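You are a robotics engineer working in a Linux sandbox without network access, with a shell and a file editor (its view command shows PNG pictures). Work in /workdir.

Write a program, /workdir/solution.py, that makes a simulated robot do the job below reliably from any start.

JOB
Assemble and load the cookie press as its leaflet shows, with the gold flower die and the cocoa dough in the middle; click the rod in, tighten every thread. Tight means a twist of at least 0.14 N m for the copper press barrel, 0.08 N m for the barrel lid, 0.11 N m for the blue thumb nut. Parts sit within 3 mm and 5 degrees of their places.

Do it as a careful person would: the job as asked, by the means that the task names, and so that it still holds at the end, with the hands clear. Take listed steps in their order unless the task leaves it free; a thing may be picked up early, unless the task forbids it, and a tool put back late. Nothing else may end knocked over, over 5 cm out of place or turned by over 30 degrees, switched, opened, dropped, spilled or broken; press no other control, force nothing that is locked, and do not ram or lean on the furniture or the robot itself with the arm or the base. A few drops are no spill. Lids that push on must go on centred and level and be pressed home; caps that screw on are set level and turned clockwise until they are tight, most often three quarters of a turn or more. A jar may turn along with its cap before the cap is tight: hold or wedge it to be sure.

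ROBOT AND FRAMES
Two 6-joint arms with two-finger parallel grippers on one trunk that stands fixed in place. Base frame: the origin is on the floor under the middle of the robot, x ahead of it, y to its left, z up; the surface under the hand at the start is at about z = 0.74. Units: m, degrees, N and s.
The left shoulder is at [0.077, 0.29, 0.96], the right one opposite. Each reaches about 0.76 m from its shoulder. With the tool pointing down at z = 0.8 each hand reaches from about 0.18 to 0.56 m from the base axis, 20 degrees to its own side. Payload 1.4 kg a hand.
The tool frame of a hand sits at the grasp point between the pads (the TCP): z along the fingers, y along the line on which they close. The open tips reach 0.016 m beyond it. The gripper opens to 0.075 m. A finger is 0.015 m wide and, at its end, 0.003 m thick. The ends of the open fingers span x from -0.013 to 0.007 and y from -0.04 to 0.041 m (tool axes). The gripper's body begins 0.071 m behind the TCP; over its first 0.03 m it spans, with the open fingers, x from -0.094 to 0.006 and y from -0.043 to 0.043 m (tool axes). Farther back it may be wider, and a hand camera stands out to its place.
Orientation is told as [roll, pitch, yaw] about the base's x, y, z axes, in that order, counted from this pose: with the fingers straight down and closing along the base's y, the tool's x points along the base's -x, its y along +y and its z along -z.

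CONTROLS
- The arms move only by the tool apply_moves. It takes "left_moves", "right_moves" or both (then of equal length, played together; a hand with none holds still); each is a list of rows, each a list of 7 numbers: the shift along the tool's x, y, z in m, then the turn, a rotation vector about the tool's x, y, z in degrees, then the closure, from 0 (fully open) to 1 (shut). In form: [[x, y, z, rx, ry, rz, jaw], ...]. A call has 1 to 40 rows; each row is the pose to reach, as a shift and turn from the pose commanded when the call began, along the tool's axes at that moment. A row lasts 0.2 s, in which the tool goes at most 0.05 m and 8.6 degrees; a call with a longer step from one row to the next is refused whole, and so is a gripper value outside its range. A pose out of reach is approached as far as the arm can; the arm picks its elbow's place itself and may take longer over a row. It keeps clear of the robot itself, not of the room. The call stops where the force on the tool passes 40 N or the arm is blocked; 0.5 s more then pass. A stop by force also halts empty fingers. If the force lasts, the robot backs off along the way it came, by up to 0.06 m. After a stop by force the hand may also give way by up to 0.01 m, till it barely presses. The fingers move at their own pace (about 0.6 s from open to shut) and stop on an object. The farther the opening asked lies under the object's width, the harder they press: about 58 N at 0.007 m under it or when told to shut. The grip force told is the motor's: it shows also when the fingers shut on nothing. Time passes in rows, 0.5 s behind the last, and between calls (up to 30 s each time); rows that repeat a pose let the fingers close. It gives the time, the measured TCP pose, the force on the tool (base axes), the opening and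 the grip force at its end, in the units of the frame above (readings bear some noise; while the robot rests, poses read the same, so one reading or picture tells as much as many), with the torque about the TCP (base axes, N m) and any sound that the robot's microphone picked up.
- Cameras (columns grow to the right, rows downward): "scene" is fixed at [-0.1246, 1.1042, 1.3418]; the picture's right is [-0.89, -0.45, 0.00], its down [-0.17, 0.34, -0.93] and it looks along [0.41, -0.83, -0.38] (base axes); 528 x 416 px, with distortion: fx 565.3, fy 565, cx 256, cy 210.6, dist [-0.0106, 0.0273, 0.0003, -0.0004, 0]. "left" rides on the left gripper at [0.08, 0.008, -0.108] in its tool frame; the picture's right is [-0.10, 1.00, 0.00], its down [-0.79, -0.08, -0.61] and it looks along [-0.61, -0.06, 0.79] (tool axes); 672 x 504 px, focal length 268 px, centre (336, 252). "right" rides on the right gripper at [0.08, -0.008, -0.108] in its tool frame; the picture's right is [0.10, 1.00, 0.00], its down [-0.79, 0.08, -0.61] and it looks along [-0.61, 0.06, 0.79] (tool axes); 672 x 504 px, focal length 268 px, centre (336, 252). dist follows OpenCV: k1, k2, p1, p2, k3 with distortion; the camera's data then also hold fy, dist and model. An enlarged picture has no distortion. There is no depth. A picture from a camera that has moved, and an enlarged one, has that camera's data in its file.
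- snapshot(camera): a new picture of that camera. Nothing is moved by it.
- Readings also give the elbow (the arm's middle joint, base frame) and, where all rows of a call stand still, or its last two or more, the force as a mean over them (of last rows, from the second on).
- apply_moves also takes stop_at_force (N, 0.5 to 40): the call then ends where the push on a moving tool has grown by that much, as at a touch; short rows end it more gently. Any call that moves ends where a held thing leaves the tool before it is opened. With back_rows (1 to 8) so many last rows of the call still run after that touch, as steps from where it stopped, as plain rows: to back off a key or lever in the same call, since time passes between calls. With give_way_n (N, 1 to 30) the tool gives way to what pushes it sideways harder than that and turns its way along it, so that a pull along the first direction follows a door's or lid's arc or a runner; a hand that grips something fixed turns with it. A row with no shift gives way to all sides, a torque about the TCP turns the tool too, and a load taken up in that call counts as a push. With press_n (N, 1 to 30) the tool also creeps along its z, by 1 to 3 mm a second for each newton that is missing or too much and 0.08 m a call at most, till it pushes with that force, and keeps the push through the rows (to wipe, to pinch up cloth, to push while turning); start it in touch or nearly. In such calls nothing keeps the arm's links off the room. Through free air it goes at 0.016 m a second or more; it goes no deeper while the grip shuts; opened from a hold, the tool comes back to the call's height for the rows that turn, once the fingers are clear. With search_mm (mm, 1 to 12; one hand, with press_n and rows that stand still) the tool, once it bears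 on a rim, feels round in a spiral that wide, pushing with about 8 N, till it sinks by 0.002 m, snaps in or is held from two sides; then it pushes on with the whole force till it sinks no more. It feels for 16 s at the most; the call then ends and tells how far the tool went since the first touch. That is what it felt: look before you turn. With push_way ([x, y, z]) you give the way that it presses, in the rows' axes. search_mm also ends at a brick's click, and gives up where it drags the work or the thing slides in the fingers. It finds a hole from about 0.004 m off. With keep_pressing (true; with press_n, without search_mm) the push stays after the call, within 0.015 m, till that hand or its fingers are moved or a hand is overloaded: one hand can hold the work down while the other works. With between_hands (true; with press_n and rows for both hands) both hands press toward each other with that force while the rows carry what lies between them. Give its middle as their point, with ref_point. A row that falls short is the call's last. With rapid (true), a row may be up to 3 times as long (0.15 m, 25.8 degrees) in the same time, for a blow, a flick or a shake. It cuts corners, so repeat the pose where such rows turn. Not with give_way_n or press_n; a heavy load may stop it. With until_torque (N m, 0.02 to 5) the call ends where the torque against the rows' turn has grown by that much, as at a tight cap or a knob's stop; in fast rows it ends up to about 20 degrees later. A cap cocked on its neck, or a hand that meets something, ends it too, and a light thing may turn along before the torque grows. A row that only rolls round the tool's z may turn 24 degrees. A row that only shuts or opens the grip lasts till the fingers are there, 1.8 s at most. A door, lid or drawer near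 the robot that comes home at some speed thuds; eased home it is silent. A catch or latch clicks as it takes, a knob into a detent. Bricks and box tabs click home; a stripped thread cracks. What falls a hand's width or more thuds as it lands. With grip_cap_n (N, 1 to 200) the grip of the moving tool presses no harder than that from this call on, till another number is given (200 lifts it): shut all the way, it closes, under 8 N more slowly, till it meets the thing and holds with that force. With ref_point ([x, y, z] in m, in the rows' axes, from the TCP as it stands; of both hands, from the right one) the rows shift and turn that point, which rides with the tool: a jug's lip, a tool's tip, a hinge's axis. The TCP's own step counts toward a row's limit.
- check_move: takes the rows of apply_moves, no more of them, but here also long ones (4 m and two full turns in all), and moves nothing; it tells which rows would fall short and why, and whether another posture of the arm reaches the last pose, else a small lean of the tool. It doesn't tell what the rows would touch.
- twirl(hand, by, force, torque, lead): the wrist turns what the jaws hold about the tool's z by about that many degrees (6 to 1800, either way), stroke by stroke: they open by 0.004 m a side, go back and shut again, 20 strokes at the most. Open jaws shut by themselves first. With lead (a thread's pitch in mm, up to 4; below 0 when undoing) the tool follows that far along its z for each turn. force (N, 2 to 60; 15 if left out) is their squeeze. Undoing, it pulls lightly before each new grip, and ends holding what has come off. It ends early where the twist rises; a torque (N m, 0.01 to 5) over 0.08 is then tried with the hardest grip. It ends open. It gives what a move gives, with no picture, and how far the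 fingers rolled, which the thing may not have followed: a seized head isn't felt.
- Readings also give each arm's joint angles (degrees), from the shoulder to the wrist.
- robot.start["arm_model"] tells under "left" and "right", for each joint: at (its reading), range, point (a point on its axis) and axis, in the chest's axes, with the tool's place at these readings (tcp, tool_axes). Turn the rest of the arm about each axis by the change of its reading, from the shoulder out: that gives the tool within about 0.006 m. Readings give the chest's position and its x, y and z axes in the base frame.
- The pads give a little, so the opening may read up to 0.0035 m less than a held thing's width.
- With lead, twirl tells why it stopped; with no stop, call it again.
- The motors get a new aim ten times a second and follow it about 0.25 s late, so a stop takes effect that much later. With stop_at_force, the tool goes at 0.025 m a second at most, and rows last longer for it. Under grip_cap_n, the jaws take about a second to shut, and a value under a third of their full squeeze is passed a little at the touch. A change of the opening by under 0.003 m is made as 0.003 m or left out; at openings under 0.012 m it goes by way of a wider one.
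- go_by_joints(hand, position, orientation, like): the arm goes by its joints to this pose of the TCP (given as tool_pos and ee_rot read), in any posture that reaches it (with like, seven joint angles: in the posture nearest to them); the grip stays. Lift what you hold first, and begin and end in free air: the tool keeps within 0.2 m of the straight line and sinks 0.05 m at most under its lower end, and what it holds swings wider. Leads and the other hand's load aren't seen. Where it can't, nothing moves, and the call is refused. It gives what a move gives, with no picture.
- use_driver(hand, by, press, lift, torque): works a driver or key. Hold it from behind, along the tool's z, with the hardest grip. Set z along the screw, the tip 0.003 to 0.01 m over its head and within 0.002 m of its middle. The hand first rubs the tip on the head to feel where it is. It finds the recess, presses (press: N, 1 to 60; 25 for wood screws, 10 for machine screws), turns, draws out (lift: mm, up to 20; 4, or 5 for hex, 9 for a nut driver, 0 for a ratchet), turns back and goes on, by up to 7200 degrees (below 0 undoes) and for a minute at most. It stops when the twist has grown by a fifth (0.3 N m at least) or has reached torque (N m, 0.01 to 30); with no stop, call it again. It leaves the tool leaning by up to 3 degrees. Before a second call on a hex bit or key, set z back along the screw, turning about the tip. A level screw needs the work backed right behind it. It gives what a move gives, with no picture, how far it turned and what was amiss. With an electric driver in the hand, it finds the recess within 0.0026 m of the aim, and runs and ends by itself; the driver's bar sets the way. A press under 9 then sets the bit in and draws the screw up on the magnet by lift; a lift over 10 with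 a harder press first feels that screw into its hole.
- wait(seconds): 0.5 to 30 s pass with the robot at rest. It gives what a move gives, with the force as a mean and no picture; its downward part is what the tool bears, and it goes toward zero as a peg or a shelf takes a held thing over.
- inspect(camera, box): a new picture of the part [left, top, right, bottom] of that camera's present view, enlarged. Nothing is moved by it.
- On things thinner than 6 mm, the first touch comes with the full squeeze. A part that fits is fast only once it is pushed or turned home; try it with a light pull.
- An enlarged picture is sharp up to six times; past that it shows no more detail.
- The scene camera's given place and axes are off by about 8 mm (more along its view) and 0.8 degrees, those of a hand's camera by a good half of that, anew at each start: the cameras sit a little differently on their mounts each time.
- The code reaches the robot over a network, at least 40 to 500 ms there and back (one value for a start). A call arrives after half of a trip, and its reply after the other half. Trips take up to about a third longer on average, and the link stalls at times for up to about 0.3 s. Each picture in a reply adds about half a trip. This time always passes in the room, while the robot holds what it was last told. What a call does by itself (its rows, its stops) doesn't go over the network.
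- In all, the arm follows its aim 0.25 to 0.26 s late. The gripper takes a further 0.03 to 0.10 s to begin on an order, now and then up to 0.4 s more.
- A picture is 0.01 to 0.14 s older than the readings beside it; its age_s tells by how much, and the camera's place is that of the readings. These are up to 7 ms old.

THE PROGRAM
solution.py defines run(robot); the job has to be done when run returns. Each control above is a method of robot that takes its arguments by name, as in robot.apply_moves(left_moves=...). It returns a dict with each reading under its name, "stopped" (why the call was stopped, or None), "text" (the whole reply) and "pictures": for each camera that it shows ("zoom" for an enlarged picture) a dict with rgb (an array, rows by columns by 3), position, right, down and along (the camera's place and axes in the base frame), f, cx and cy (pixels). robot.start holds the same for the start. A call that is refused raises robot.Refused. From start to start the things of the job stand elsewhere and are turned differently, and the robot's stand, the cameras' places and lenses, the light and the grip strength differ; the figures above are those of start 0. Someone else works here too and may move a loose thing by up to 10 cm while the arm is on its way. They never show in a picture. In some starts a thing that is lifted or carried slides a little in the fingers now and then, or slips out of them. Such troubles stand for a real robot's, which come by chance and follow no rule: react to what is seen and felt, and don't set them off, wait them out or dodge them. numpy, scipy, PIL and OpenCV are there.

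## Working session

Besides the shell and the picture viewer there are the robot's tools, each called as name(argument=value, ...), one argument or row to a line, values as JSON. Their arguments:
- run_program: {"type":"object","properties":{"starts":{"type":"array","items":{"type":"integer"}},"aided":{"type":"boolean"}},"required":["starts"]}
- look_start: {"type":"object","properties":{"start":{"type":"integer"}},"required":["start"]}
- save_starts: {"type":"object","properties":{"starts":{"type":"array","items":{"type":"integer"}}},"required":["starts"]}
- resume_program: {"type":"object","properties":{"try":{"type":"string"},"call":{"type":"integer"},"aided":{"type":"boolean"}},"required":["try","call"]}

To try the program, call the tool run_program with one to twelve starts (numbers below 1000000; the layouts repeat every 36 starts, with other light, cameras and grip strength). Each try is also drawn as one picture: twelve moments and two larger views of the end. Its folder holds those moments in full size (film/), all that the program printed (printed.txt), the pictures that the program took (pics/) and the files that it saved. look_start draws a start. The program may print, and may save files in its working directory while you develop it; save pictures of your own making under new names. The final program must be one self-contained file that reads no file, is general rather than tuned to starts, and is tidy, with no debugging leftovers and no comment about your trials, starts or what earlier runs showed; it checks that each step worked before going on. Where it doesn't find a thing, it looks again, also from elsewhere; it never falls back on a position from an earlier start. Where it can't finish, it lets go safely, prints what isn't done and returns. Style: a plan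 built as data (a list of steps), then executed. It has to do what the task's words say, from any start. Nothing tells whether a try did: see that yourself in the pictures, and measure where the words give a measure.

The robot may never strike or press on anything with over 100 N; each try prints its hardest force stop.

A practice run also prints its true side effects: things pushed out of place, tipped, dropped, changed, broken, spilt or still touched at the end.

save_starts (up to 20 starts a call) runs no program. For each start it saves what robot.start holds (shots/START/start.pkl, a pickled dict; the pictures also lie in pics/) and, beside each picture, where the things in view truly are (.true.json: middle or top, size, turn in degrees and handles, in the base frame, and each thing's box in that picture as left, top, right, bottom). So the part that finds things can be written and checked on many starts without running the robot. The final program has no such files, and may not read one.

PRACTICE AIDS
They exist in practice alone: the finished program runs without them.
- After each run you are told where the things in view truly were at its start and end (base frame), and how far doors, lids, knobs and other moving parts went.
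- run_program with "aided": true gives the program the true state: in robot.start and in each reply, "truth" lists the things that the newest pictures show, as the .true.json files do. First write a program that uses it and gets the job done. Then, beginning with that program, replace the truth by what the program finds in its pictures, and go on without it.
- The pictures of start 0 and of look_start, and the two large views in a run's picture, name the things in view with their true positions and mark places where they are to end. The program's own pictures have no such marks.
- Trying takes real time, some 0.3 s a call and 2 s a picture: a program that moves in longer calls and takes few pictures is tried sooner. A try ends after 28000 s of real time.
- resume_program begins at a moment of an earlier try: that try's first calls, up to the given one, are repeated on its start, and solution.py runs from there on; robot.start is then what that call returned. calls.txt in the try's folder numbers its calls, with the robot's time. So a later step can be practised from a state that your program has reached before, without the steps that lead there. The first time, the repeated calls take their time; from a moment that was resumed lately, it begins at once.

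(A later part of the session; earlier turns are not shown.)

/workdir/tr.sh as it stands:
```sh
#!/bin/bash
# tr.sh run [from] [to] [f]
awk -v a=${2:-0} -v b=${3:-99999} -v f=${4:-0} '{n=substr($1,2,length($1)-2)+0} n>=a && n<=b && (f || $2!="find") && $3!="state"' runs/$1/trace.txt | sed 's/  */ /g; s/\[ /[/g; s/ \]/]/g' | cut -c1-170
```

```bash
cd /workdir && python3 mk.py exp/full.py && cp -r src src_083 && for w in 120 125 130 135 140; do echo $w $(cat src/*.py | awk -v w=$w 'length>w' | wc -l); done; python3 -c "import black" 2>&1; python3 -c "import yapf" 2>&1;  python3 -c "import pyflakes" 2>&1; cat mk.py; sed -n 20,200p src/geom.py; cat src/sight.py; sed -n 268,310p src/arm.py
```

```text
120 111
125 68
130 33
135 13
140 3
Traceback (most recent call last):
  File "<string>", line 1, in <module>
    import black
ModuleNotFoundError: No module named 'black'
Traceback (most recent call last):
  File "<string>", line 1, in <module>
    import yapf
ModuleNotFoundError: No module named 'yapf'
Traceback (most recent call last):
  File "<string>", line 1, in <module>
    import pyflakes
ModuleNotFoundError: No module named 'pyflakes'
import sys,base64,zlib
# mk.py exp/file.py [state.pkl]
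src=''.join(open(f'/workdir/src/{m}.py').read() for m in open('/workdir/src/ORDER').read().split())
if len(sys.argv)>1:
    src+=open('/workdir/exp/dev.py').read()
    src+='STATE = %r\n'%(base64.b64encode(zlib.compress(open(sys.argv[2],'rb').read())) if len(sys.argv)>2 else None)
    src+=open(sys.argv[1]).read()
compile(src,'solution.py','exec')
open('/workdir/solution.py','w').write(src)
    return v / np.linalg.norm(v, axis=-1, keepdims=True)


def rot(vector):
    return cv2.Rodrigues(np.asarray(vector, float))[0]


def rotvec(matrix):
    return Rotation.from_matrix(matrix).as_rotvec()


def pose(position=(0, 0, 0), axes=np.eye(3)):
    T = np.eye(4)
    T[:3, :3], T[:3, 3] = axes, position
    return T


def inv(T):
    return pose(-T[:3, :3].T @ T[:3, 3], T[:3, :3].T)


def apply(T, points):
    return np.asarray(points, float) @ T[:3, :3].T + T[:3, 3]


def shifted(T, shift):
    return pose(T[:3, 3] + shift, T[:3, :3])


def turned(T, vector, about):
    R = rot(vector)
    return pose(about + R @ (T[:3, 3] - about), R @ T[:3, :3])


def spun(T, degrees):
    """The pose turned about the upright through its origin by each of the angles."""
    return np.array([turned(T, UP * math.radians(angle), T[:3, 3]) for angle in degrees])


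def swing(a, b):
    """Rotation vector that takes direction a to direction b."""
    c = np.cross(a, b)
    s = np.linalg.norm(c)
    return c / s * math.atan2(s, np.dot(a, b)) if s > 1e-9 else np.zeros(3)


def between(A, B, share):
    turn = rotvec(A[:3, :3].T @ B[:3, :3])
    return pose(A[:3, 3] + share * (B[:3, 3] - A[:3, 3]), A[:3, :3] @ rot(share * turn))


def gap(A, B):
    """Distance in m and angle in degrees between two poses."""
    return np.linalg.norm(A[:3, 3] - B[:3, 3]), math.degrees(np.linalg.norm(rotvec(A[:3, :3].T @ B[:3, :3])))


def wrap(angle, period=2 * math.pi):
    return (angle + period / 2) % period - period / 2


def heading(degrees):
    return np.array([math.cos(math.radians(degrees)), math.sin(math.radians(degrees)), 0.0])


def hand_axes(yaw, pitch=0.0, roll=0.0):
    """Tool axes, fingers down, then rolled, pitched and yawed (degrees)."""
    return Rotation.from_euler("xyz", [roll, pitch, yaw], degrees=True).as_matrix() @ FINGERS_DOWN


def rpy(axes):
    return Rotation.from_matrix(axes @ FINGERS_DOWN).as_euler("xyz", degrees=True)


def turns_about(axis, angles):
    """Rotation matrices about one axis for an array of angles."""
    K = np.array([[0, -axis[2], axis[1]], [axis[2], 0, -axis[0]], [-axis[1], axis[0], 0]])
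    a = np.asarray(angles, float)[..., None, None]
    return np.eye(3) + np.sin(a) * K + (1 - np.cos(a)) * (K @ K)


def angle_about(axis, a, b):
    """Signed angle from a to b, seen along the axis."""
    along = (a @ axis) * (b @ axis)
    return np.arctan2(np.cross(a, b) @ axis, np.sum(a * b, -1) - along)


class Chain:
    """Kinematics of one arm, in the base frame and in radians."""

    def __init__(self, model, chest):
        used = [0, 1, 3, 4, 5, 6]
        self.q0 = np.radians(model["at"])[used]
        self.low, self.high = np.radians(model["range"])[used].T
        self.points = apply(chest, model["point"])[used]
        self.axes = unit(np.array(model["axis"])[used] @ chest[:3, :3].T)
        u, _, v = np.linalg.svd(np.array(model["tool_axes"]).T)
        self.tool = chest @ pose(model["tcp"], u @ v)
        self.wrist = self.points[4] + self.axes[4] * (self.axes[4] @ (self.points[5] - self.points[4]))

    def moved(self, T):
        chain = copy.copy(self)
        chain.points, chain.axes = apply(T, self.points), self.axes @ T[:3, :3].T
        chain.tool, chain.wrist = T @ self.tool, apply(T, self.wrist)
        return chain

    def links(self, q):
        """The displacement of each link from where the model gives it: [..., 6, 4, 4]."""
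        q = np.asarray(q, float)
        out, T = [], np.eye(4)
        for j in range(6):
            step = np.zeros(q.shape[:-1] + (4, 4))
            step[..., :3, :3] = turns_about(self.axes[j], q[..., j] - self.q0[j])
            step[..., :3, 3] = self.points[j] - step[..., :3, :3] @ self.points[j]
            step[..., 3, 3] = 1
            T = T @ step
            out.append(T)
        return np.stack(out, -3)

    def forward(self, q):
        return self.links(q)[..., 5, :, :] @ self.tool

    def solve(self, T):
        """Elbow-up joint angles for tool poses, and the room (rad) left to the nearest limit or to full stretch."""
        D = np.asarray(T) @ inv(self.tool)
        a, p = self.axes, self.points
        wrist = D[..., :3, :3] @ self.wrist + D[..., :3, 3]
        d1 = angle_about(a[0], self.wrist - p[0], wrist - p[0])
        back = turns_about(a[0], -d1)
        R = back @ D[..., :3, :3]
        wrist = (back @ (wrist - p[0])[..., None])[..., 0] + p[0]
        roll_axis = R @ a[5]
        side = np.cross(a[4], a[5]) @ a[1]
        d5 = (np.arcsin(np.clip(roll_axis @ a[1], -1, 1)) - math.asin(a[5] @ a[1])) * np.sign(side)
        R5 = turns_about(a[4], d5)
        pitch = angle_about(a[1], R5 @ a[5], roll_axis)
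        Rp = turns_about(a[1], pitch)
        d6 = angle_about(a[5], a[4], np.swapaxes(Rp @ R5, -1, -2) @ R @ a[4])
        reach = wrist - Rp @ (self.wrist - p[3]) - p[1]
        flat = np.eye(3) - np.outer(a[1], a[1])
        upper, fore = flat @ (p[2] - p[1]), flat @ (p[3] - p[2])
        lu, lf = np.linalg.norm(upper), np.linalg.norm(fore)
        cosine = (np.sum((reach @ flat) ** 2, -1) - lu ** 2 - lf ** 2) / (2 * lu * lf)
        bend = angle_about(a[1], upper, fore)
        d3 = np.sign(bend) * np.arccos(np.clip(cosine, -1, 1)) - bend
        d2 = angle_about(a[1], upper + turns_about(a[1], d3) @ fore, reach)
        q = self.q0 + np.stack([d1, d2, d3, pitch - d2 - d3, d5, d6], -1)
        middle = (self.low + self.high) / 2
        q = middle + wrap(q - middle)
        return q, np.minimum(np.minimum(q - self.low, self.high - q).min(-1), 1.5 * (1 - np.abs(cosine)))


CELL = 0.003
GRID = np.dstack(np.meshgrid(np.arange(0.12, 0.9, CELL), np.arange(-0.42, 0.68, CELL), indexing="ij"))


def over(value, limit, softness=0.06):
    return 0.5 + 0.5 * np.tanh((value - limit) / softness)


def from_above(picture, height):
    """The picture laid on a level plane: colours (red/green, blue/green, brightness; logs, the table's taken off) and weights."""
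    if height not in picture.maps:
        points = np.dstack([GRID, np.full(GRID.shape[:2], TABLE + height)])
        seen = apply(inv(picture.T), points)
        pixels = picture.project(seen)
        shown = picture.shows(pixels) & (seen[..., 2] > 0.03) & ~picture.hides(pixels)
        far = np.linalg.norm(seen, axis=-1)
        weight = shown * ((picture.T[2, 3] - TABLE) / far) ** 3 * 0.3 / far
        r, g, b = np.moveaxis(np.log(picture.sample(picture.smooth(), pixels) + 8), -1, 0)
        colour = np.dstack([r - g, b - g, (r + g + b) / 3])
        middle = shown & (np.abs(GRID - [0.43, 0.15]) < [0.17, 0.28]).all(-1)
        colour -= np.median(colour[middle], 0) if middle.sum() > 300 else np.nan
        picture.maps[height] = np.float16(np.nan_to_num(colour)), np.float16(weight * np.isfinite(colour[..., 0]))
    return picture.maps[height]


def colour_map(pictures, height, test):
    """How far each cell passes a colour test, over all the pictures, and how well it was seen."""
    passed = weight = np.float32(0)
    for picture in pictures:
        colour, own = map(np.float32, from_above(picture, height))
        passed, weight = passed + test(*np.moveaxis(colour, -1, 0)) * own, weight + own
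    return passed / (weight + 1e-3), weight


def patches(pictures, look, count, near=None):
    """Level poses (best first) at which a patch of the look's colour and size stands out from what is round it."""
    share, _ = colour_map(pictures, look.height, look.colour)
    length, width = look.size
    half = int((length / 2 + 0.02) / CELL)
    offsets = np.dstack(np.mgrid[-half:half + 1, -half:half + 1]) * CELL
    yaws = np.radians(np.arange(0, 180, 1 / length if length > width else 180))
    scores = []
    for yaw in yaws:
        along, across = np.moveaxis(np.abs(offsets @ rot(yaw * UP)[:2, :2]), -1, 0)
        out = np.hypot(np.maximum(along - (length - width) / 2, 0), across) - width / 2
        inside, rim = out < -0.001, (out > 0.004) & (out < 0.016)
        scores.append(cv2.filter2D(share, -1, (inside / inside.sum() - rim / rim.sum()).astype(np.float32)))
    best, way = np.max(scores, 0), np.argmax(scores, 0)
    if near is not None:
        best[np.linalg.norm(GRID - near[0][:2], axis=-1) > near[1]] = 0
    found = []
    while len(found) < count and best.max() > 0.15:
        at = np.unravel_index(best.argmax(), best.shape)
        found.append((pose([*GRID[at], TABLE], rot(yaws[way[at]] * UP)), best[at]))
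        best[np.linalg.norm(GRID - GRID[at], axis=-1) < 0.4 * length + 0.01] = 0
    return found


class Look:
    """How a thing shows from above: a test of its colour, its size and the height it shows at (mm), the least merit
    with which a patch counts as this thing, and the ways it may lie."""

    def __init__(self, colour, size, height, least, lies=(np.eye(4),)):
        self.colour, self.least, self.lies = colour, least, lies
        self.size, self.height = np.array(size) / 1000, height / 1000


def blue(r, b, light):
    return over(b - r, 0.45)


def wooden(r, b, light):
    return over(r - b, 0.35) * over(-r, -0.36)


def bare(r, b, light):
    return over(-abs(r - b), -0.07, 0.02) * over(light, -0.7)


def lying(radius, length, slope):
    """The two ways in which a round thing lies along x, with its own x down."""
    flat = pose([0, 0, radius], rot([0, math.radians(90 - slope), 0])) @ pose([0, 0, -length / 2])
    return flat, pose(axes=rot(math.pi * UP)) @ flat


LOOKS = {
    "foot": Look(blue, (80, 80), 12, 0.57),
    "lid": Look(blue, (56, 56), 12, 0.57),
    "nut": Look(blue, (27, 27), 12, 0.65),
    "die holder": Look(lambda r, b, light: over(r - b, 0.12) / 2 + over(r - b, 0.35) / 2, (248, 60), 12, 0.64),
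    "die": Look(lambda r, b, light: over(-b - r, 0.3), (47, 47), 25, 0.6),
    "plate": Look(lambda r, b, light: np.clip(0.4 + 2.5 * light + 2 * np.clip(r - b, -0.2, 0.2), -0.5, 1), (164, 164), 10, 0.7),
    "cocoa": Look(lambda r, b, light: over(r, 0.19) * over(-light, 0.22, 0.1), (39, 39), 25, 0.78),
    "honey": Look(lambda r, b, light: over(-b, 0.22) * over(light, -0.15, 0.1), (39, 39), 25, 0.7),
    "barrel": Look(lambda r, b, light: over(r, 0.33) * over(-b, 0.22), (118, 50), 25, 0.6, lying(0.0252, 0.112, 1.5)),
    "rod holder": Look(wooden, (62, 62), 25, 0.8, spun(np.eye(4), range(0, 90, 10))),
    "handle": Look(lambda r, b, light: over(r, 0.17) * over(-light, 0.05, 0.1), (88, 20), 12, 0.74),
    "piston": Look(lambda r, b, light: np.clip(0.5 + 1.5 * light, -1, 1.5) * over(-abs(r - b), -0.2), (41, 41), 12, 0.62),
}
        return self.adopt(data)

    def adopt(self, data):
        self.reading = self.told.solve(camera_pose(data) @ inv(self.told_mount))[0]
        picture = Picture(data)
        picture.arm, picture.reading = self, self.reading
        self.place(picture)
        picture.hand = [(shape, inv(picture.T) @ T) for shape, T in self.hand_solids()]
        return picture

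    def place(self, picture):
        picture.T, picture.maps = self.chain.forward(picture.reading + self.offsets) @ self.mount, {}

    def corrected(self, errors):
        """Joint offsets, kinematics and camera mount for errors of the joints (6), the stand (5) and the camera's aim (3)."""
        foot = pose(self.told.points[0])
        stand = foot @ pose(errors[6:9], rot([*errors[9:11], 0])) @ inv(foot)
        chain = self.told.moved(stand)
        chain.low, chain.high = chain.low + errors[:6], chain.high + errors[:6]
        return errors[:6], chain, pose(axes=rot(errors[11:])) @ self.seen_mount

    def find_mount(self, picture):
        """Place the camera on the hand by the edges of the open fingers."""
        body = []
        for s in (-1, 1):
            v = FINGER * [1, s, 1] + [0, s * self.width * 500, 0]
            lines = [(0.9 * v[a] + 0.1 * v[b], 0.1 * v[a] + 0.9 * v[b]) for a, b in ((0, 1), (1, 2), (2, 3), (4, 5), (5, 6))]
            body.append((Lines(v, lines + [(v[7] - [0, 0.4, 0], v[7] + [0, 0.4, 0])]), np.eye(4)))
        guess = inv(self.told_mount)
        fit = locate(picture, body, guess, pose(axes=guess[:3, :3]), [0.005] * 3 + [0.008] * 3)
        if fit is None or fit.support < 0.5:
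            return False
        self.mount = self.seen_mount = inv(fit.T)
        return True


def camera_pose(data):
    u, _, v = np.linalg.svd(np.array([data["right"], data["down"], data["along"]]).T)
    return pose(data["position"], u @ v)
```

run_program(
  starts=[56,57,58,59,60,61,62,63,64,65,66,67],
)

```text
start 56: the program ran to its end; ended at 1274 s after 884 calls; force stops 0; side effects: none; picture: runs/083_start56/film.png
truly, at the start (base frame, m): cookie press foot middle [0.44, 0.095, 0.756], turned 28.0 degrees; flower die middle [0.385, 0.322, 0.763], turned -90.0 degrees; honey dough round middle [0.379, -0.07, 0.759], turned -93.0 degrees; cocoa dough round middle [0.319, -0.032, 0.759], turned -93.0 degrees; honey dough round middle [0.316, -0.103, 0.759], turned -93.0 degrees; press piston middle [0.471, 0.43, 0.753], turned -32.0 degrees; press handle middle [0.564, -0.12, 0.746], turned 167.0 degrees; copper press barrel middle [0.527, 0.232, 0.765], turned -39.0 degrees; piston rod middle [0.504, -0.047, 0.795], turned -95.0 degrees; barrel lid middle [0.291, 0.118, 0.751], turned 64.0 degrees; blue thumb nut middle [0.211, 0.031, 0.748], turned 178.0 degrees; dough plate middle [0.338, -0.068, 0.746], turned -93.0 degrees; star die middle [0.305, 0.322, 0.763], turned -90.0 degrees; rod holder middle [0.504, -0.047, 0.756], turned -95.0 degrees; die holder middle [0.385, 0.322, 0.75], turned -90.0 degrees; sugar bee middle [0.495, 0.51, 0.764], turned 0.0 degrees
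truly, at the end (base frame, m): cookie press foot middle [0.36, 0.24, 0.756], turned 11.0 degrees; flower die middle [0.361, 0.239, 0.76], turned -136.0 degrees; cocoa dough round middle [0.359, 0.241, 0.804], turned -67.0 degrees; honey dough round middle [0.361, 0.24, 0.833], turned -56.0 degrees; press piston middle [0.361, 0.24, 0.861], turned -89.0 degrees; press handle middle [0.361, 0.24, 0.937], turned -15.0 degrees; copper press barrel middle [0.36, 0.24, 0.82], turned 77.0 degrees; piston rod middle [0.361, 0.24, 0.906], turned -104.0 degrees; barrel lid middle [0.36, 0.24, 0.876], turned 96.0 degrees; blue thumb nut middle [0.361, 0.24, 0.952], turned -87.0 degrees; star die middle [0.305, 0.322, 0.763], turned -90.0 degrees; die holder middle [0.385, 0.322, 0.75], turned -90.0 degrees; ribbon die middle [0.465, 0.322, 0.763], turned -90.0 degrees; sugar bee middle [0.495, 0.51, 0.764], turned 0.0 degrees; sugar flower middle [0.495, 0.555, 0.762], turned 0.0 degrees; sugar bee middle [0.495, 0.6, 0.764], turned 0.0 degrees
[566] insert handle: the right arm was stopped: stopped in row 9 (right hand): the held thing left the tool; the commanded pose is now the measured one
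[884] done t 1274 real 1899

start 57: the program ran to its end; ended at 1532 s after 943 calls; force stops 0; side effects: none; picture: runs/083_start57/film.png
truly, at the start (base frame, m): cookie press foot middle [0.55, 0.07, 0.756], turned 37.0 degrees; flower die middle [0.433, 0.307, 0.763], turned -96.0 degrees; honey dough round middle [0.492, -0.13, 0.759], turned -83.0 degrees; cocoa dough round middle [0.427, -0.102, 0.759], turned -83.0 degrees; honey dough round middle [0.435, -0.172, 0.759], turned -83.0 degrees; press piston middle [0.33, 0.002, 0.753], turned -58.0 degrees; press handle middle [0.603, -0.076, 0.746], turned 91.0 degrees; copper press barrel middle [0.44, 0.189, 0.765], turned 6.0 degrees; piston rod middle [0.662, 0.032, 0.795], turned -52.0 degrees; barrel lid middle [0.361, 0.102, 0.751], turned 17.0 degrees; blue thumb nut middle [0.384, 0.21, 0.748], turned 108.0 degrees; dough plate middle [0.451, -0.135, 0.746], turned -83.0 degrees; star die middle [0.353, 0.316, 0.763], turned -96.0 degrees; die holder middle [0.433, 0.307, 0.75], turned -96.0 degrees; ribbon die middle [0.512, 0.299, 0.763], turned -96.0 degrees; rod holder middle [0.662, 0.032, 0.756], turned -52.0 degrees
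truly, at the end (base frame, m): cookie press foot middle [0.364, 0.225, 0.756], turned 20.0 degrees; flower die middle [0.364, 0.224, 0.76], turned -119.0 degrees; honey dough round middle [0.364, 0.225, 0.833], turned -9.0 degrees; cocoa dough round middle [0.364, 0.225, 0.804], turned -50.0 degrees; honey dough round middle [0.363, 0.225, 0.775], turned -10.0 degrees; press piston middle [0.364, 0.224, 0.861], turned -37.0 degrees; press handle middle [0.364, 0.224, 0.937], turned -53.0 degrees; copper press barrel middle [0.364, 0.225, 0.82], turned 105.0 degrees; piston rod middle [0.364, 0.224, 0.906], turned -52.0 degrees; barrel lid middle [0.364, 0.225, 0.876], turned 39.0 degrees; blue thumb nut middle [0.364, 0.224, 0.952], turned 98.0 degrees; star die middle [0.353, 0.316, 0.763], turned -96.0 degrees; die holder middle [0.433, 0.307, 0.75], turned -96.0 degrees; ribbon die middle [0.512, 0.299, 0.763], turned -96.0 degrees; sugar bee middle [0.595, 0.46, 0.764], turned 0.0 degrees; dough plate middle [0.451, -0.135, 0.746], turned -83.0 degrees
[285] insert honey: the left arm was stopped: stopped in row 12 (left hand): the held thing left the tool; the commanded pose is now the measured one
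[943] done t 1532 real 2095

start 58: the program ran to its end; ended at 1168 s after 863 calls; force stops 0; side effects: none; picture: runs/083_start58/film.png
truly, at the start (base frame, m): cookie press foot middle [0.412, 0.191, 0.756], turned 123.0 degrees; flower die middle [0.415, 0.342, 0.763], turned -80.0 degrees; honey dough round middle [0.357, -0.09, 0.759], turned -82.0 degrees; cocoa dough round middle [0.291, -0.064, 0.759], turned -82.0 degrees; honey dough round middle [0.301, -0.134, 0.759], turned -82.0 degrees; press piston middle [0.256, 0.247, 0.753], turned -75.0 degrees; press handle middle [0.542, -0.102, 0.746], turned -1.0 degrees; copper press barrel middle [0.541, 0.183, 0.765], turned 103.0 degrees; piston rod middle [0.402, 0.06, 0.795], turned -77.0 degrees; barrel lid middle [0.261, 0.155, 0.751], turned -44.0 degrees; blue thumb nut middle [0.291, 0.059, 0.748], turned -21.0 degrees; dough plate middle [0.316, -0.096, 0.746], turned -82.0 degrees; rod holder middle [0.402, 0.06, 0.756], turned -77.0 degrees; star die middle [0.336, 0.328, 0.763], turned -80.0 degrees; die holder middle [0.415, 0.342, 0.75], turned -80.0 degrees; ribbon die middle [0.494, 0.356, 0.763], turned -80.0 degrees
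truly, at the end (base frame, m): cookie press foot middle [0.395, 0.25, 0.756], turned 88.0 degrees; flower die middle [0.395, 0.249, 0.76], turned -124.0 degrees; press piston middle [0.396, 0.249, 0.861], turned -24.0 degrees; press handle middle [0.396, 0.249, 0.937], turned 110.0 degrees; copper press barrel middle [0.395, 0.25, 0.82], turned 78.0 degrees; piston rod middle [0.396, 0.249, 0.906], turned -70.0 degrees; barrel lid middle [0.395, 0.25, 0.876], turned -15.0 degrees; blue thumb nut middle [0.396, 0.249, 0.952], turned -8.0 degrees; star die middle [0.336, 0.328, 0.763], turned -80.0 degrees; die holder middle [0.415, 0.342, 0.75], turned -80.0 degrees; ribbon die middle [0.494, 0.356, 0.763], turned -80.0 degrees; sugar bee middle [0.495, 0.51, 0.764], turned 0.0 degrees; sugar flower middle [0.495, 0.555, 0.762], turned 0.0 degrees; sugar bee middle [0.495, 0.6, 0.764], turned 0.0 degrees; sugar flower middle [0.495, 0.645, 0.762], turned 0.0 degrees; pick holder middle [0.495, 0.645, 0.752], turned -90.0 degrees
[863] done t 1168 real 1688

start 59: the program ran to its end; ended at 620 s after 426 calls; force stops 0; side effects: cp dough1 broken; picture: runs/083_start59/film.png
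truly, at the start (base frame, m): cookie press foot middle [0.339, 0.262, 0.756], turned -32.0 degrees; flower die middle [0.479, 0.458, 0.763], turned -83.0 degrees; honey dough round middle [0.401, -0.001, 0.759], turned -88.0 degrees; cocoa dough round middle [0.338, 0.033, 0.759], turned -88.0 degrees; honey dough round middle [0.34, -0.038, 0.759], turned -88.0 degrees; press piston middle [0.496, 0.192, 0.753], turned 78.0 degrees; press handle middle [0.626, -0.014, 0.746], turned 79.0 degrees; copper press barrel middle [0.488, 0.304, 0.765], turned -115.0 degrees; piston rod middle [0.5, 0.052, 0.795], turned -87.0 degrees; barrel lid middle [0.62, 0.102, 0.751], turned 164.0 degrees; blue thumb nut middle [0.4, 0.151, 0.748], turned -159.0 degrees; star die middle [0.399, 0.448, 0.763], turned -83.0 degrees; dough plate middle [0.36, -0.002, 0.746], turned -88.0 degrees; die holder middle [0.479, 0.458, 0.75], turned -83.0 degrees; rod holder middle [0.5, 0.052, 0.756], turned -87.0 degrees; ribbon die middle [0.558, 0.469, 0.763], turned -83.0 degrees
truly, at the end (base frame, m): cookie press foot middle [0.353, 0.301, 0.756], turned -20.0 degrees; flower die middle [0.354, 0.3, 0.76], turned -106.0 degrees; cocoa dough round middle [0.354, 0.3, 0.804], turned -29.0 degrees; press piston middle [0.356, 0.301, 0.86], turned 108.0 degrees; press handle middle [0.626, -0.014, 0.746], turned 79.0 degrees; copper press barrel middle [0.353, 0.301, 0.82], turned -54.0 degrees; piston rod middle [0.383, 0.304, 0.896], turned -125.0 degrees; barrel lid middle [0.62, 0.102, 0.751], turned 164.0 degrees; blue thumb nut middle [0.4, 0.151, 0.748], turned -159.0 degrees; star die middle [0.399, 0.448, 0.763], turned -83.0 degrees; die holder middle [0.479, 0.458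, 0.75], turned -83.0 degrees; ribbon die middle [0.558, 0.469, 0.763], turned -83.0 degrees; sugar bee middle [0.545, 0.61, 0.764], turned 0.0 degrees; sugar flower middle [0.545, 0.655, 0.762], turned 0.0 degrees; sugar bee middle [0.545, 0.7, 0.764], turned 0.0 degrees
[426] Not done from insert lid

start 60: the program ran to its end; ended at 1304 s after 899 calls; force stops 0; side effects: none; picture: runs/083_start60/film.png
truly, at the start (base frame, m): cookie press foot middle [0.507, 0.255, 0.756], turned -81.0 degrees; flower die middle [0.524, 0.364, 0.763], turned -88.0 degrees; honey dough round middle [0.46, 0.034, 0.759], turned -87.0 degrees; cocoa dough round middle [0.397, 0.066, 0.759], turned -87.0 degrees; honey dough round middle [0.401, -0.005, 0.759], turned -87.0 degrees; press piston middle [0.611, 0.2, 0.753], turned 162.0 degrees; press handle middle [0.622, 0.039, 0.746], turned 0.0 degrees; copper press barrel middle [0.437, 0.498, 0.765], turned 132.0 degrees; piston rod middle [0.553, 0.102, 0.795], turned -95.0 degrees; barrel lid middle [0.313, 0.233, 0.751], turned -53.0 degrees; blue thumb nut middle [0.277, 0.046, 0.748], turned 170.0 degrees; dough plate middle [0.419, 0.031, 0.746], turned -87.0 degrees; star die middle [0.445, 0.361, 0.763], turned -88.0 degrees; rod holder middle [0.553, 0.102, 0.756], turned -95.0 degrees; die holder middle [0.524, 0.364, 0.75], turned -88.0 degrees
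truly, at the end (base frame, m): cookie press foot middle [0.353, 0.328, 0.756], turned -82.0 degrees; flower die middle [0.352, 0.328, 0.76], turned -30.0 degrees; honey dough round middle [0.351, 0.329, 0.833], turned -59.0 degrees; press piston middle [0.354, 0.328, 0.861], turned 144.0 degrees; press handle middle [0.354, 0.328, 0.937], turned -17.0 degrees; copper press barrel middle [0.353, 0.328, 0.82], turned -79.0 degrees; piston rod middle [0.354, 0.328, 0.906], turned -107.0 degrees; barrel lid middle [0.353, 0.328, 0.876], turned -40.0 degrees; blue thumb nut middle [0.354, 0.328, 0.952], turned -176.0 degrees; star die middle [0.445, 0.361, 0.763], turned -88.0 degrees; die holder middle [0.524, 0.364, 0.75], turned -88.0 degrees; ribbon die middle [0.604, 0.367, 0.763], turned -88.0 degrees; sugar bee middle [0.545, 0.61, 0.764], turned 0.0 degrees; sugar flower middle [0.545, 0.655, 0.762], turned 0.0 degrees; sugar bee middle [0.545, 0.7, 0.764], turned 0.0 degrees
[899] done t 1304 real 2052

start 61: the program ran to its end; ended at 294 s after 143 calls; force stops 0; side effects: none; picture: runs/083_start61/film.png
truly, at the start (base frame, m): cookie press foot middle [0.475, 0.072, 0.756], turned 74.0 degrees; flower die middle [0.517, 0.366, 0.763], turned -79.0 degrees; honey dough round middle [0.449, -0.101, 0.759], turned -90.0 degrees; cocoa dough round middle [0.387, -0.065, 0.759], turned -90.0 degrees; honey dough round middle [0.387, -0.136, 0.759], turned -90.0 degrees; press piston middle [0.352, 0.105, 0.753], turned 165.0 degrees; press handle middle [0.589, -0.092, 0.746], turned 63.0 degrees; copper press barrel middle [0.594, 0.232, 0.765], turned 62.0 degrees; piston rod middle [0.593, 0.027, 0.795], turned -90.0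 degrees; barrel lid middle [0.365, 0.216, 0.751], turned -15.0 degrees; blue thumb nut middle [0.466, 0.192, 0.748], turned 44.0 degrees; dough plate middle [0.408, -0.101, 0.746], turned -90.0 degrees; star die middle [0.438, 0.351, 0.763], turned -79.0 degrees; die holder middle [0.517, 0.366, 0.75], turned -79.0 degrees; rod holder middle [0.593, 0.027, 0.756], turned -90.0 degrees; ribbon die middle [0.596, 0.38, 0.763], turned -79.0 degrees
truly, at the end (base frame, m): cookie press foot middle [0.366, 0.252, 0.756], turned 164.0 degrees; flower die middle [0.366, 0.253, 0.76], turned -95.0 degrees; honey dough round middle [0.449, -0.101, 0.759], turned -90.0 degrees; cocoa dough round middle [0.387, -0.065, 0.759], turned -90.0 degrees; honey dough round middle [0.387, -0.136, 0.759], turned -90.0 degrees; press piston middle [0.352, 0.105, 0.753], turned 165.0 degrees; press handle middle [0.589, -0.092, 0.746], turned 63.0 degrees; copper press barrel middle [0.447, 0.271, 0.765], turned 143.0 degrees; piston rod middle [0.593, 0.027, 0.795], turned -90.0 degrees; barrel lid middle [0.361, 0.424, 0.751], turned 30.0 degrees; blue thumb nut middle [0.467, 0.191, 0.748], turned 44.0 degrees; star die middle [0.438, 0.351, 0.763], turned -79.0 degrees; die holder middle [0.517, 0.366, 0.75], turned -80.0 degrees; ribbon die middle [0.596, 0.38, 0.763], turned -79.0 degrees; rod holder middle [0.593, 0.027, 0.756], turned -90.0 degrees; dough plate middle [0.408, -0.101, 0.746], turned -90.0 degrees
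[125] insert barrel: the barrel lies the other way round
[141] insert barrel: the left arm was stopped: stopped in row 19 (left hand): the held thing left the tool; the commanded pose is now the measured one
[143] insert barrel: the left arm has no free way
[143] insert barrel: the left arm has no free way
[143] insert barrel: the left arm has no free way
[143] insert barrel: the left arm has no free way
[143] while letting go: the left arm has no free way
[143] Not done from insert barrel

start 62: the program ran to its end; ended at 1234 s after 954 calls; force stops 0; side effects: none; picture: runs/083_start62/film.png
truly, at the start (base frame, m): cookie press foot middle [0.419, 0.126, 0.756], turned -82.0 degrees; flower die middle [0.478, 0.41, 0.763], turned -65.0 degrees; honey dough round middle [0.497, -0.029, 0.759], turned -77.0 degrees; cocoa dough round middle [0.429, -0.008, 0.759], turned -77.0 degrees; honey dough round middle [0.445, -0.077, 0.759], turned -77.0 degrees; press piston middle [0.531, 0.196, 0.753], turned 117.0 degrees; press handle middle [0.626, -0.083, 0.746], turned -138.0 degrees; copper press barrel middle [0.633, 0.155, 0.765], turned 155.0 degrees; piston rod middle [0.617, 0.051, 0.795], turned -55.0 degrees; barrel lid middle [0.643, 0.266, 0.751], turned 49.0 degrees; blue thumb nut middle [0.453, 0.211, 0.748], turned -5.0 degrees; dough plate middle [0.457, -0.038, 0.746], turned -77.0 degrees; star die middle [0.406, 0.376, 0.763], turned -65.0 degrees; die holder middle [0.478, 0.41, 0.75], turned -65.0 degrees; rod holder middle [0.617, 0.051, 0.756], turned -55.0 degrees; ribbon die middle [0.551, 0.443, 0.763], turned -65.0 degrees
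truly, at the end (base frame, m): cookie press foot middle [0.363, 0.261, 0.756], turned -82.0 degrees; flower die middle [0.363, 0.262, 0.76], turned -110.0 degrees; honey dough round middle [0.363, 0.262, 0.833], turned -50.0 degrees; cocoa dough round middle [0.364, 0.261, 0.804], turned -79.0 degrees; honey dough round middle [0.364, 0.262, 0.775], turned -42.0 degrees; press piston middle [0.363, 0.261, 0.861], turned 100.0 degrees; press handle middle [0.363, 0.261, 0.937], turned 115.0 degrees; copper press barrel middle [0.363, 0.261, 0.82], turned -76.0 degrees; piston rod middle [0.363, 0.261, 0.906], turned -64.0 degrees; barrel lid middle [0.363, 0.261, 0.876], turned 37.0 degrees; blue thumb nut middle [0.363, 0.261, 0.952], turned -51.0 degrees; star die middle [0.406, 0.376, 0.763], turned -65.0 degrees; die holder middle [0.478, 0.41, 0.75], turned -65.0 degrees; ribbon die middle [0.551, 0.443, 0.763], turned -65.0 degrees; sugar bee middle [0.595, 0.56, 0.764], turned 0.0 degrees; sugar flower middle [0.595, 0.605, 0.762], turned 0.0 degrees
[954] done t 1234 real 1915

start 63: the program ran to its end; ended at 1063 s after 814 calls; force stops 0; side effects: none; picture: runs/083_start63/film.png
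truly, at the start (base frame, m): cookie press foot middle [0.406, 0.139, 0.756], turned 40.0 degrees; flower die middle [0.337, 0.358, 0.763], turned -92.0 degrees; honey dough round middle [0.36, -0.06, 0.759], turned -92.0 degrees; cocoa dough round middle [0.299, -0.023, 0.759], turned -92.0 degrees; honey dough round middle [0.297, -0.094, 0.759], turned -92.0 degrees; press piston middle [0.377, 0.235, 0.753], turned -92.0 degrees; press handle middle [0.56, 0.003, 0.746], turned 64.0 degrees; copper press barrel middle [0.528, 0.118, 0.765], turned -46.0 degrees; piston rod middle [0.47, -0.011, 0.795], turned -76.0 degrees; barrel lid middle [0.259, 0.077, 0.751], turned -179.0 degrees; blue thumb nut middle [0.306, 0.148, 0.748], turned 112.0 degrees; dough plate middle [0.319, -0.059, 0.746], turned -92.0 degrees; star die middle [0.257, 0.36, 0.763], turned -92.0 degrees; die holder middle [0.337, 0.358, 0.75], turned -92.0 degrees; ribbon die middle [0.417, 0.356, 0.763], turned -92.0 degrees; rod holder middle [0.47, -0.011, 0.756], turned -76.0 degrees
truly, at the end (base frame, m): cookie press foot middle [0.356, 0.265, 0.756], turned 25.0 degrees; flower die middle [0.356, 0.265, 0.76], turned -118.0 degrees; cocoa dough round middle [0.358, 0.265, 0.804], turned -33.0 degrees; press piston middle [0.356, 0.264, 0.861], turned -88.0 degrees; press handle middle [0.357, 0.265, 0.937], turned 110.0 degrees; copper press barrel middle [0.356, 0.265, 0.82], turned 79.0 degrees; piston rod middle [0.356, 0.264, 0.906], turned -160.0 degrees; barrel lid middle [0.356, 0.265, 0.876], turned -120.0 degrees; blue thumb nut middle [0.356, 0.264, 0.952], turned 117.0 degrees; star die middle [0.257, 0.36, 0.763], turned -92.0 degrees; die holder middle [0.337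, 0.358, 0.75], turned -92.0 degrees; ribbon die middle [0.417, 0.356, 0.763], turned -92.0 degrees; sugar bee middle [0.495, 0.51, 0.764], turned 0.0 degrees; sugar flower middle [0.495, 0.555, 0.762], turned 0.0 degrees; sugar bee middle [0.495, 0.6, 0.764], turned 0.0 degrees; sugar flower middle [0.495, 0.645, 0.762], turned 0.0 degrees
[814] done t 1063 real 1596

start 64: the program ran to its end; ended at 1046 s after 815 calls; force stops 0; side effects: none; picture: runs/083_start64/film.png
truly, at the start (base frame, m): cookie press foot middle [0.546, 0.08, 0.756], turned -102.0 degrees; flower die middle [0.382, 0.327, 0.763], turned -92.0 degrees; honey dough round middle [0.37, -0.102, 0.759], turned -88.0 degrees; cocoa dough round middle [0.308, -0.069, 0.759], turned -88.0 degrees; honey dough round middle [0.31, -0.139, 0.759], turned -88.0 degrees; press piston middle [0.308, 0.401, 0.753], turned -97.0 degrees; press handle middle [0.386, 0.175, 0.746], turned 30.0 degrees; copper press barrel middle [0.545, 0.215, 0.765], turned -6.0 degrees; piston rod middle [0.465, -0.078, 0.795], turned -103.0 degrees; barrel lid middle [0.426, 0.069, 0.751], turned -49.0 degrees; blue thumb nut middle [0.277, 0.131, 0.748], turned 93.0 degrees; dough plate middle [0.329, -0.103, 0.746], turned -88.0 degrees; star die middle [0.302, 0.33, 0.763], turned -92.0 degrees; die holder middle [0.382, 0.327, 0.75], turned -92.0 degrees; rod holder middle [0.465, -0.078, 0.756], turned -103.0 degrees; ribbon die middle [0.462, 0.325, 0.763], turned -92.0 degrees
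truly, at the end (base frame, m): cookie press foot middle [0.334, 0.233, 0.756], turned -5.0 degrees; flower die middle [0.334, 0.233, 0.76], turned -130.0 degrees; cocoa dough round middle [0.332, 0.233, 0.804], turned -48.0 degrees; press piston middle [0.335, 0.233, 0.861], turned -177.0 degrees; press handle middle [0.335, 0.233, 0.937], turned -12.0 degrees; copper press barrel middle [0.334, 0.233, 0.82], turned 78.0 degrees; piston rod middle [0.335, 0.233, 0.906], turned -102.0 degrees; barrel lid middle [0.334, 0.233, 0.876], turned -32.0 degrees; blue thumb nut middle [0.335, 0.233, 0.952], turned 101.0 degrees; star die middle [0.302, 0.33, 0.763], turned -92.0 degrees; die holder middle [0.382, 0.327, 0.75], turned -92.0 degrees; ribbon die middle [0.462, 0.325, 0.763], turned -92.0 degrees; dough plate middle [0.329, -0.103, 0.746], turned -88.0 degrees; pick holder middle [0.495, 0.645, 0.752], turned -90.0 degrees; honey-topped comb cake middle [0.58, 0.586, 0.756], turned -90.0 degrees; rod holder middle [0.463, -0.077, 0.756], turned -104.0 degrees
[815] done t 1046 real 1640

start 65: the program ran to its end; ended at 1116 s after 903 calls; force stops 0; side effects: none; picture: runs/083_start65/film.png
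truly, at the start (base frame, m): cookie press foot middle [0.433, 0.13, 0.756], turned -5.0 degrees; flower die middle [0.362, 0.341, 0.763], turned -105.0 degrees; honey dough round middle [0.35, -0.067, 0.759], turned -90.0 degrees; cocoa dough round middle [0.288, -0.032, 0.759], turned -90.0 degrees; honey dough round middle [0.288, -0.103, 0.759], turned -90.0 degrees; press piston middle [0.233, 0.238, 0.753], turned 47.0 degrees; press handle middle [0.55, 0.157, 0.746], turned 56.0 degrees; copper press barrel middle [0.566, 0.258, 0.765], turned 16.0 degrees; piston rod middle [0.49, -0.057, 0.795], turned -119.0 degrees; barrel lid middle [0.331, 0.211, 0.751], turned -20.0 degrees; blue thumb nut middle [0.504, -0.128, 0.748], turned -2.0 degrees; dough plate middle [0.309, -0.067, 0.746], turned -90.0 degrees; rod holder middle [0.49, -0.057, 0.756], turned -119.0 degrees; ribbon die middle [0.439, 0.32, 0.763], turned -105.0 degrees; die holder middle [0.362, 0.341, 0.75], turned -105.0 degrees; star die middle [0.285, 0.361, 0.763], turned -105.0 degrees
truly, at the end (base frame, m): cookie press foot middle [0.365, 0.254, 0.756], turned -38.0 degrees; flower die middle [0.365, 0.253, 0.76], turned -136.0 degrees; cocoa dough round middle [0.365, 0.253, 0.804], turned -35.0 degrees; press piston middle [0.365, 0.254, 0.861], turned 35.0 degrees; press handle middle [0.365, 0.254, 0.937], turned -21.0 degrees; copper press barrel middle [0.365, 0.254, 0.82], turned 74.0 degrees; piston rod middle [0.365, 0.254, 0.906], turned -116.0 degrees; barrel lid middle [0.365, 0.254, 0.876], turned -9.0 degrees; blue thumb nut middle [0.365, 0.254, 0.952], turned 126.0 degrees; star die middle [0.285, 0.361, 0.763], turned -105.0 degrees; die holder middle [0.362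, 0.341, 0.75], turned -105.0 degrees; ribbon die middle [0.439, 0.32, 0.763], turned -105.0 degrees; sugar bee middle [0.495, 0.51, 0.764], turned 0.0 degrees; sugar flower middle [0.495, 0.555, 0.762], turned 0.0 degrees; sugar bee middle [0.495, 0.6, 0.764], turned 0.0 degrees; sugar flower middle [0.495, 0.645, 0.762], turned 0.0 degrees
[903] done t 1116 real 1703

start 66: the program ran to its end; ended at 384 s after 269 calls; force stops 0; side effects: cp dough1 broken; picture: runs/083_start66/film.png
truly, at the start (base frame, m): cookie press foot middle [0.3, 0.13, 0.756], turned 86.0 degrees; flower die middle [0.444, 0.365, 0.763], turned -90.0 degrees; honey dough round middle [0.348, -0.083, 0.759], turned -99.0 degrees; cocoa dough round middle [0.292, -0.038, 0.759], turned -99.0 degrees; honey dough round middle [0.282, -0.108, 0.759], turned -99.0 degrees; press piston middle [0.413, 0.1, 0.753], turned -124.0 degrees; press handle middle [0.47, -0.103, 0.746], turned -173.0 degrees; copper press barrel middle [0.55, 0.248, 0.765], turned 58.0 degrees; piston rod middle [0.491, 0.054, 0.795], turned -76.0 degrees; barrel lid middle [0.268, 0.242, 0.751], turned -119.0 degrees; blue thumb nut middle [0.389, 0.179, 0.748], turned 28.0 degrees; star die middle [0.364, 0.365, 0.763], turned -90.0 degrees; dough plate middle [0.307, -0.076, 0.746], turned -99.0 degrees; die holder middle [0.444, 0.365, 0.75], turned -90.0 degrees; rod holder middle [0.491, 0.054, 0.756], turned -76.0 degrees; ribbon die middle [0.524, 0.364, 0.763], turned -90.0 degrees
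truly, at the end (base frame, m): cookie press foot middle [0.362, 0.254, 0.756], turned 78.0 degrees; flower die middle [0.361, 0.253, 0.76], turned -127.0 degrees; honey dough round middle [-10.75, -0.3, -59.985], turned -39.0 degrees; cocoa dough round middle [0.292, -0.038, 0.759], turned -99.0 degrees; honey dough round middle [0.282, -0.108, 0.759], turned -99.0 degrees; press piston middle [0.413, 0.1, 0.753], turned -124.0 degrees; press handle middle [0.47, -0.103, 0.746], turned -173.0 degrees; copper press barrel middle [0.362, 0.254, 0.82], turned 69.0 degrees; piston rod middle [0.491, 0.054, 0.795], turned -76.0 degrees; barrel lid middle [0.268, 0.242, 0.751], turned -119.0 degrees; blue thumb nut middle [0.389, 0.179, 0.748], turned 28.0 degrees; star die middle [0.364, 0.365, 0.763], turned -90.0 degrees; die holder middle [0.444, 0.365, 0.75], turned -90.0 degrees; ribbon die middle [0.524, 0.364, 0.763], turned -90.0 degrees; pick holder middle [0.495, 0.645, 0.752], turned -90.0 degrees; dough plate middle [0.307, -0.076, 0.746], turned -99.0 degrees
[269] Not done from insert cocoa

start 67: the program ran to its end; ended at 1067 s after 654 calls; force stops 0; side effects: none; picture: runs/083_start67/film.png
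truly, at the start (base frame, m): cookie press foot middle [0.496, 0.261, 0.756], turned -103.0 degrees; flower die middle [0.468, 0.426, 0.763], turned -100.0 degrees; honey dough round middle [0.471, 0.008, 0.759], turned -92.0 degrees; cocoa dough round middle [0.41, 0.045, 0.759], turned -92.0 degrees; honey dough round middle [0.408, -0.026, 0.759], turned -92.0 degrees; press piston middle [0.652, 0.381, 0.753], turned -20.0 degrees; press handle middle [0.623, -0.002, 0.746], turned 15.0 degrees; copper press barrel middle [0.637, 0.283, 0.765], turned 16.0 degrees; piston rod middle [0.645, 0.111, 0.795], turned -111.0 degrees; barrel lid middle [0.33, 0.29, 0.751], turned 41.0 degrees; blue thumb nut middle [0.421, 0.145, 0.748], turned 102.0 degrees; dough plate middle [0.43, 0.009, 0.746], turned -92.0 degrees; star die middle [0.389, 0.439, 0.763], turned -100.0 degrees; die holder middle [0.468, 0.426, 0.75], turned -100.0 degrees; ribbon die middle [0.546, 0.412, 0.763], turned -100.0 degrees; rod holder middle [0.645, 0.111, 0.756], turned -111.0 degrees
truly, at the end (base frame, m): cookie press foot middle [0.371, 0.201, 0.756], turned -106.0 degrees; flower die middle [0.371, 0.2, 0.76], turned -136.0 degrees; honey dough round middle [0.37, 0.199, 0.833], turned -168.0 degrees; press piston middle [0.37, 0.201, 0.861], turned -35.0 degrees; press handle middle [0.37, 0.201, 0.938], turned -13.0 degrees; copper press barrel middle [0.371, 0.201, 0.82], turned -106.0 degrees; piston rod middle [0.37, 0.201, 0.906], turned -103.0 degrees; barrel lid middle [0.371, 0.201, 0.876], turned 11.0 degrees; blue thumb nut middle [0.421, 0.145, 0.748], turned 102.0 degrees; star die middle [0.389, 0.439, 0.763], turned -100.0 degrees; die holder middle [0.468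, 0.426, 0.75], turned -100.0 degrees; ribbon die middle [0.546, 0.412, 0.763], turned -100.0 degrees; sugar bee middle [0.595, 0.61, 0.764], turned 0.0 degrees
[588] insert handle: the handle is not where it was
[653] insert nut: the left arm has no free way
[653] insert nut: the left arm has no free way
[653] insert nut: the left arm has no free way
[653] insert nut: the left arm has no free way
[653] insert nut: the left arm has no free way
[653] insert nut: the left arm has no free way
[654] Not done from insert nut
```

```bash
cd /workdir
./tr.sh 083_start59 355 426 | grep -v flick | cut -c1-170 | head -40; echo; ./tr.sh 083_start66 205 269 | cut -c1-170 | head -30
```

```text
[358] sight piston shift [0.18 -0.71 0.31] at [1.28 0.22 140.01]
[366] lower from 143.4 to 122.4 reached 123.6 off [0.94 0.17] tilt 0.2 F [0.3 -0.9 -0.2]
[370] in_place piston True [0.58 0.13 108.4] tilt 0.1
[370] == step 9 insert rod
[379] feel_rod pad at 48.3
[379] take rod left cost 3.3 lean 0 w 8.6 f 55.1 grip err [0.02 0.1 -0.46] [0.01 0.17 0.2]
[381] feel_rod pad at 48.4
[386] feel_rod pad at 48.0
[386] sight rod shift [0.68 -1.17 0.53] at [0.05 0.67 138.92]
[388] feel_rod pad at 48.0
[388] sight rod shift [-0.06 -0.35 0.31] at [1.63 0.71 138.6]
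[397] lower from 140.1 to 125.1 reached 124.5 off [-1.46 0.8] tilt 0.3 F [-0.2 0.3 -2.4]
[401] in_place rod True [-0.98 0.67 122.77] tilt 0.1
[401] == step 10 click rod
[424] HEARD heard: snap, crash
[425] == step 11 insert lid
[425] Traceback (most recent call last):
[426] !! Not done from insert lid

[205] twist barrel asked 70 screwed 706 result None tq [-0.03 0.04 -0.06] F [1.2 1.6 6.1] w 46.8
[220] twist barrel asked 70 screwed 724 result 0.29500000000000004 tq [0.16 -0.03 -0.01] F [-0.7 -1.3 8.7] w 47.0
[226] level barrel 24.1 tilt 0.3
[226] == step 5 insert honey
[240] take honey left cost 3.6 lean 10 w 38.4 f 2.7 grip err [0.84 0.22 -0.42] [-0.22 -0.6 0.13]
[246] sight honey shift [-0.25 -0.85 0.09] at [1.46 0.25 144.26]
[251] sight honey shift [0.08 -1.07 0.03] at [0.33 0.59 140.79]
[255] sight honey shift [-0.13 -0.05 -0.14] at [0.65 -0.51 140.82]
[262] lower from 141.0 to 124.0 reached 123.6 off [-0.54 0.1] tilt 1.2 F [1.9 0.2 -0.4]
[263] HEARD heard: crash
[268] in_place honey True [-1.87 2.71 18.73] tilt 1.8
[268] == step 6 insert cocoa
[268] Traceback (most recent call last):
[269] !! Not done from insert cocoa
```

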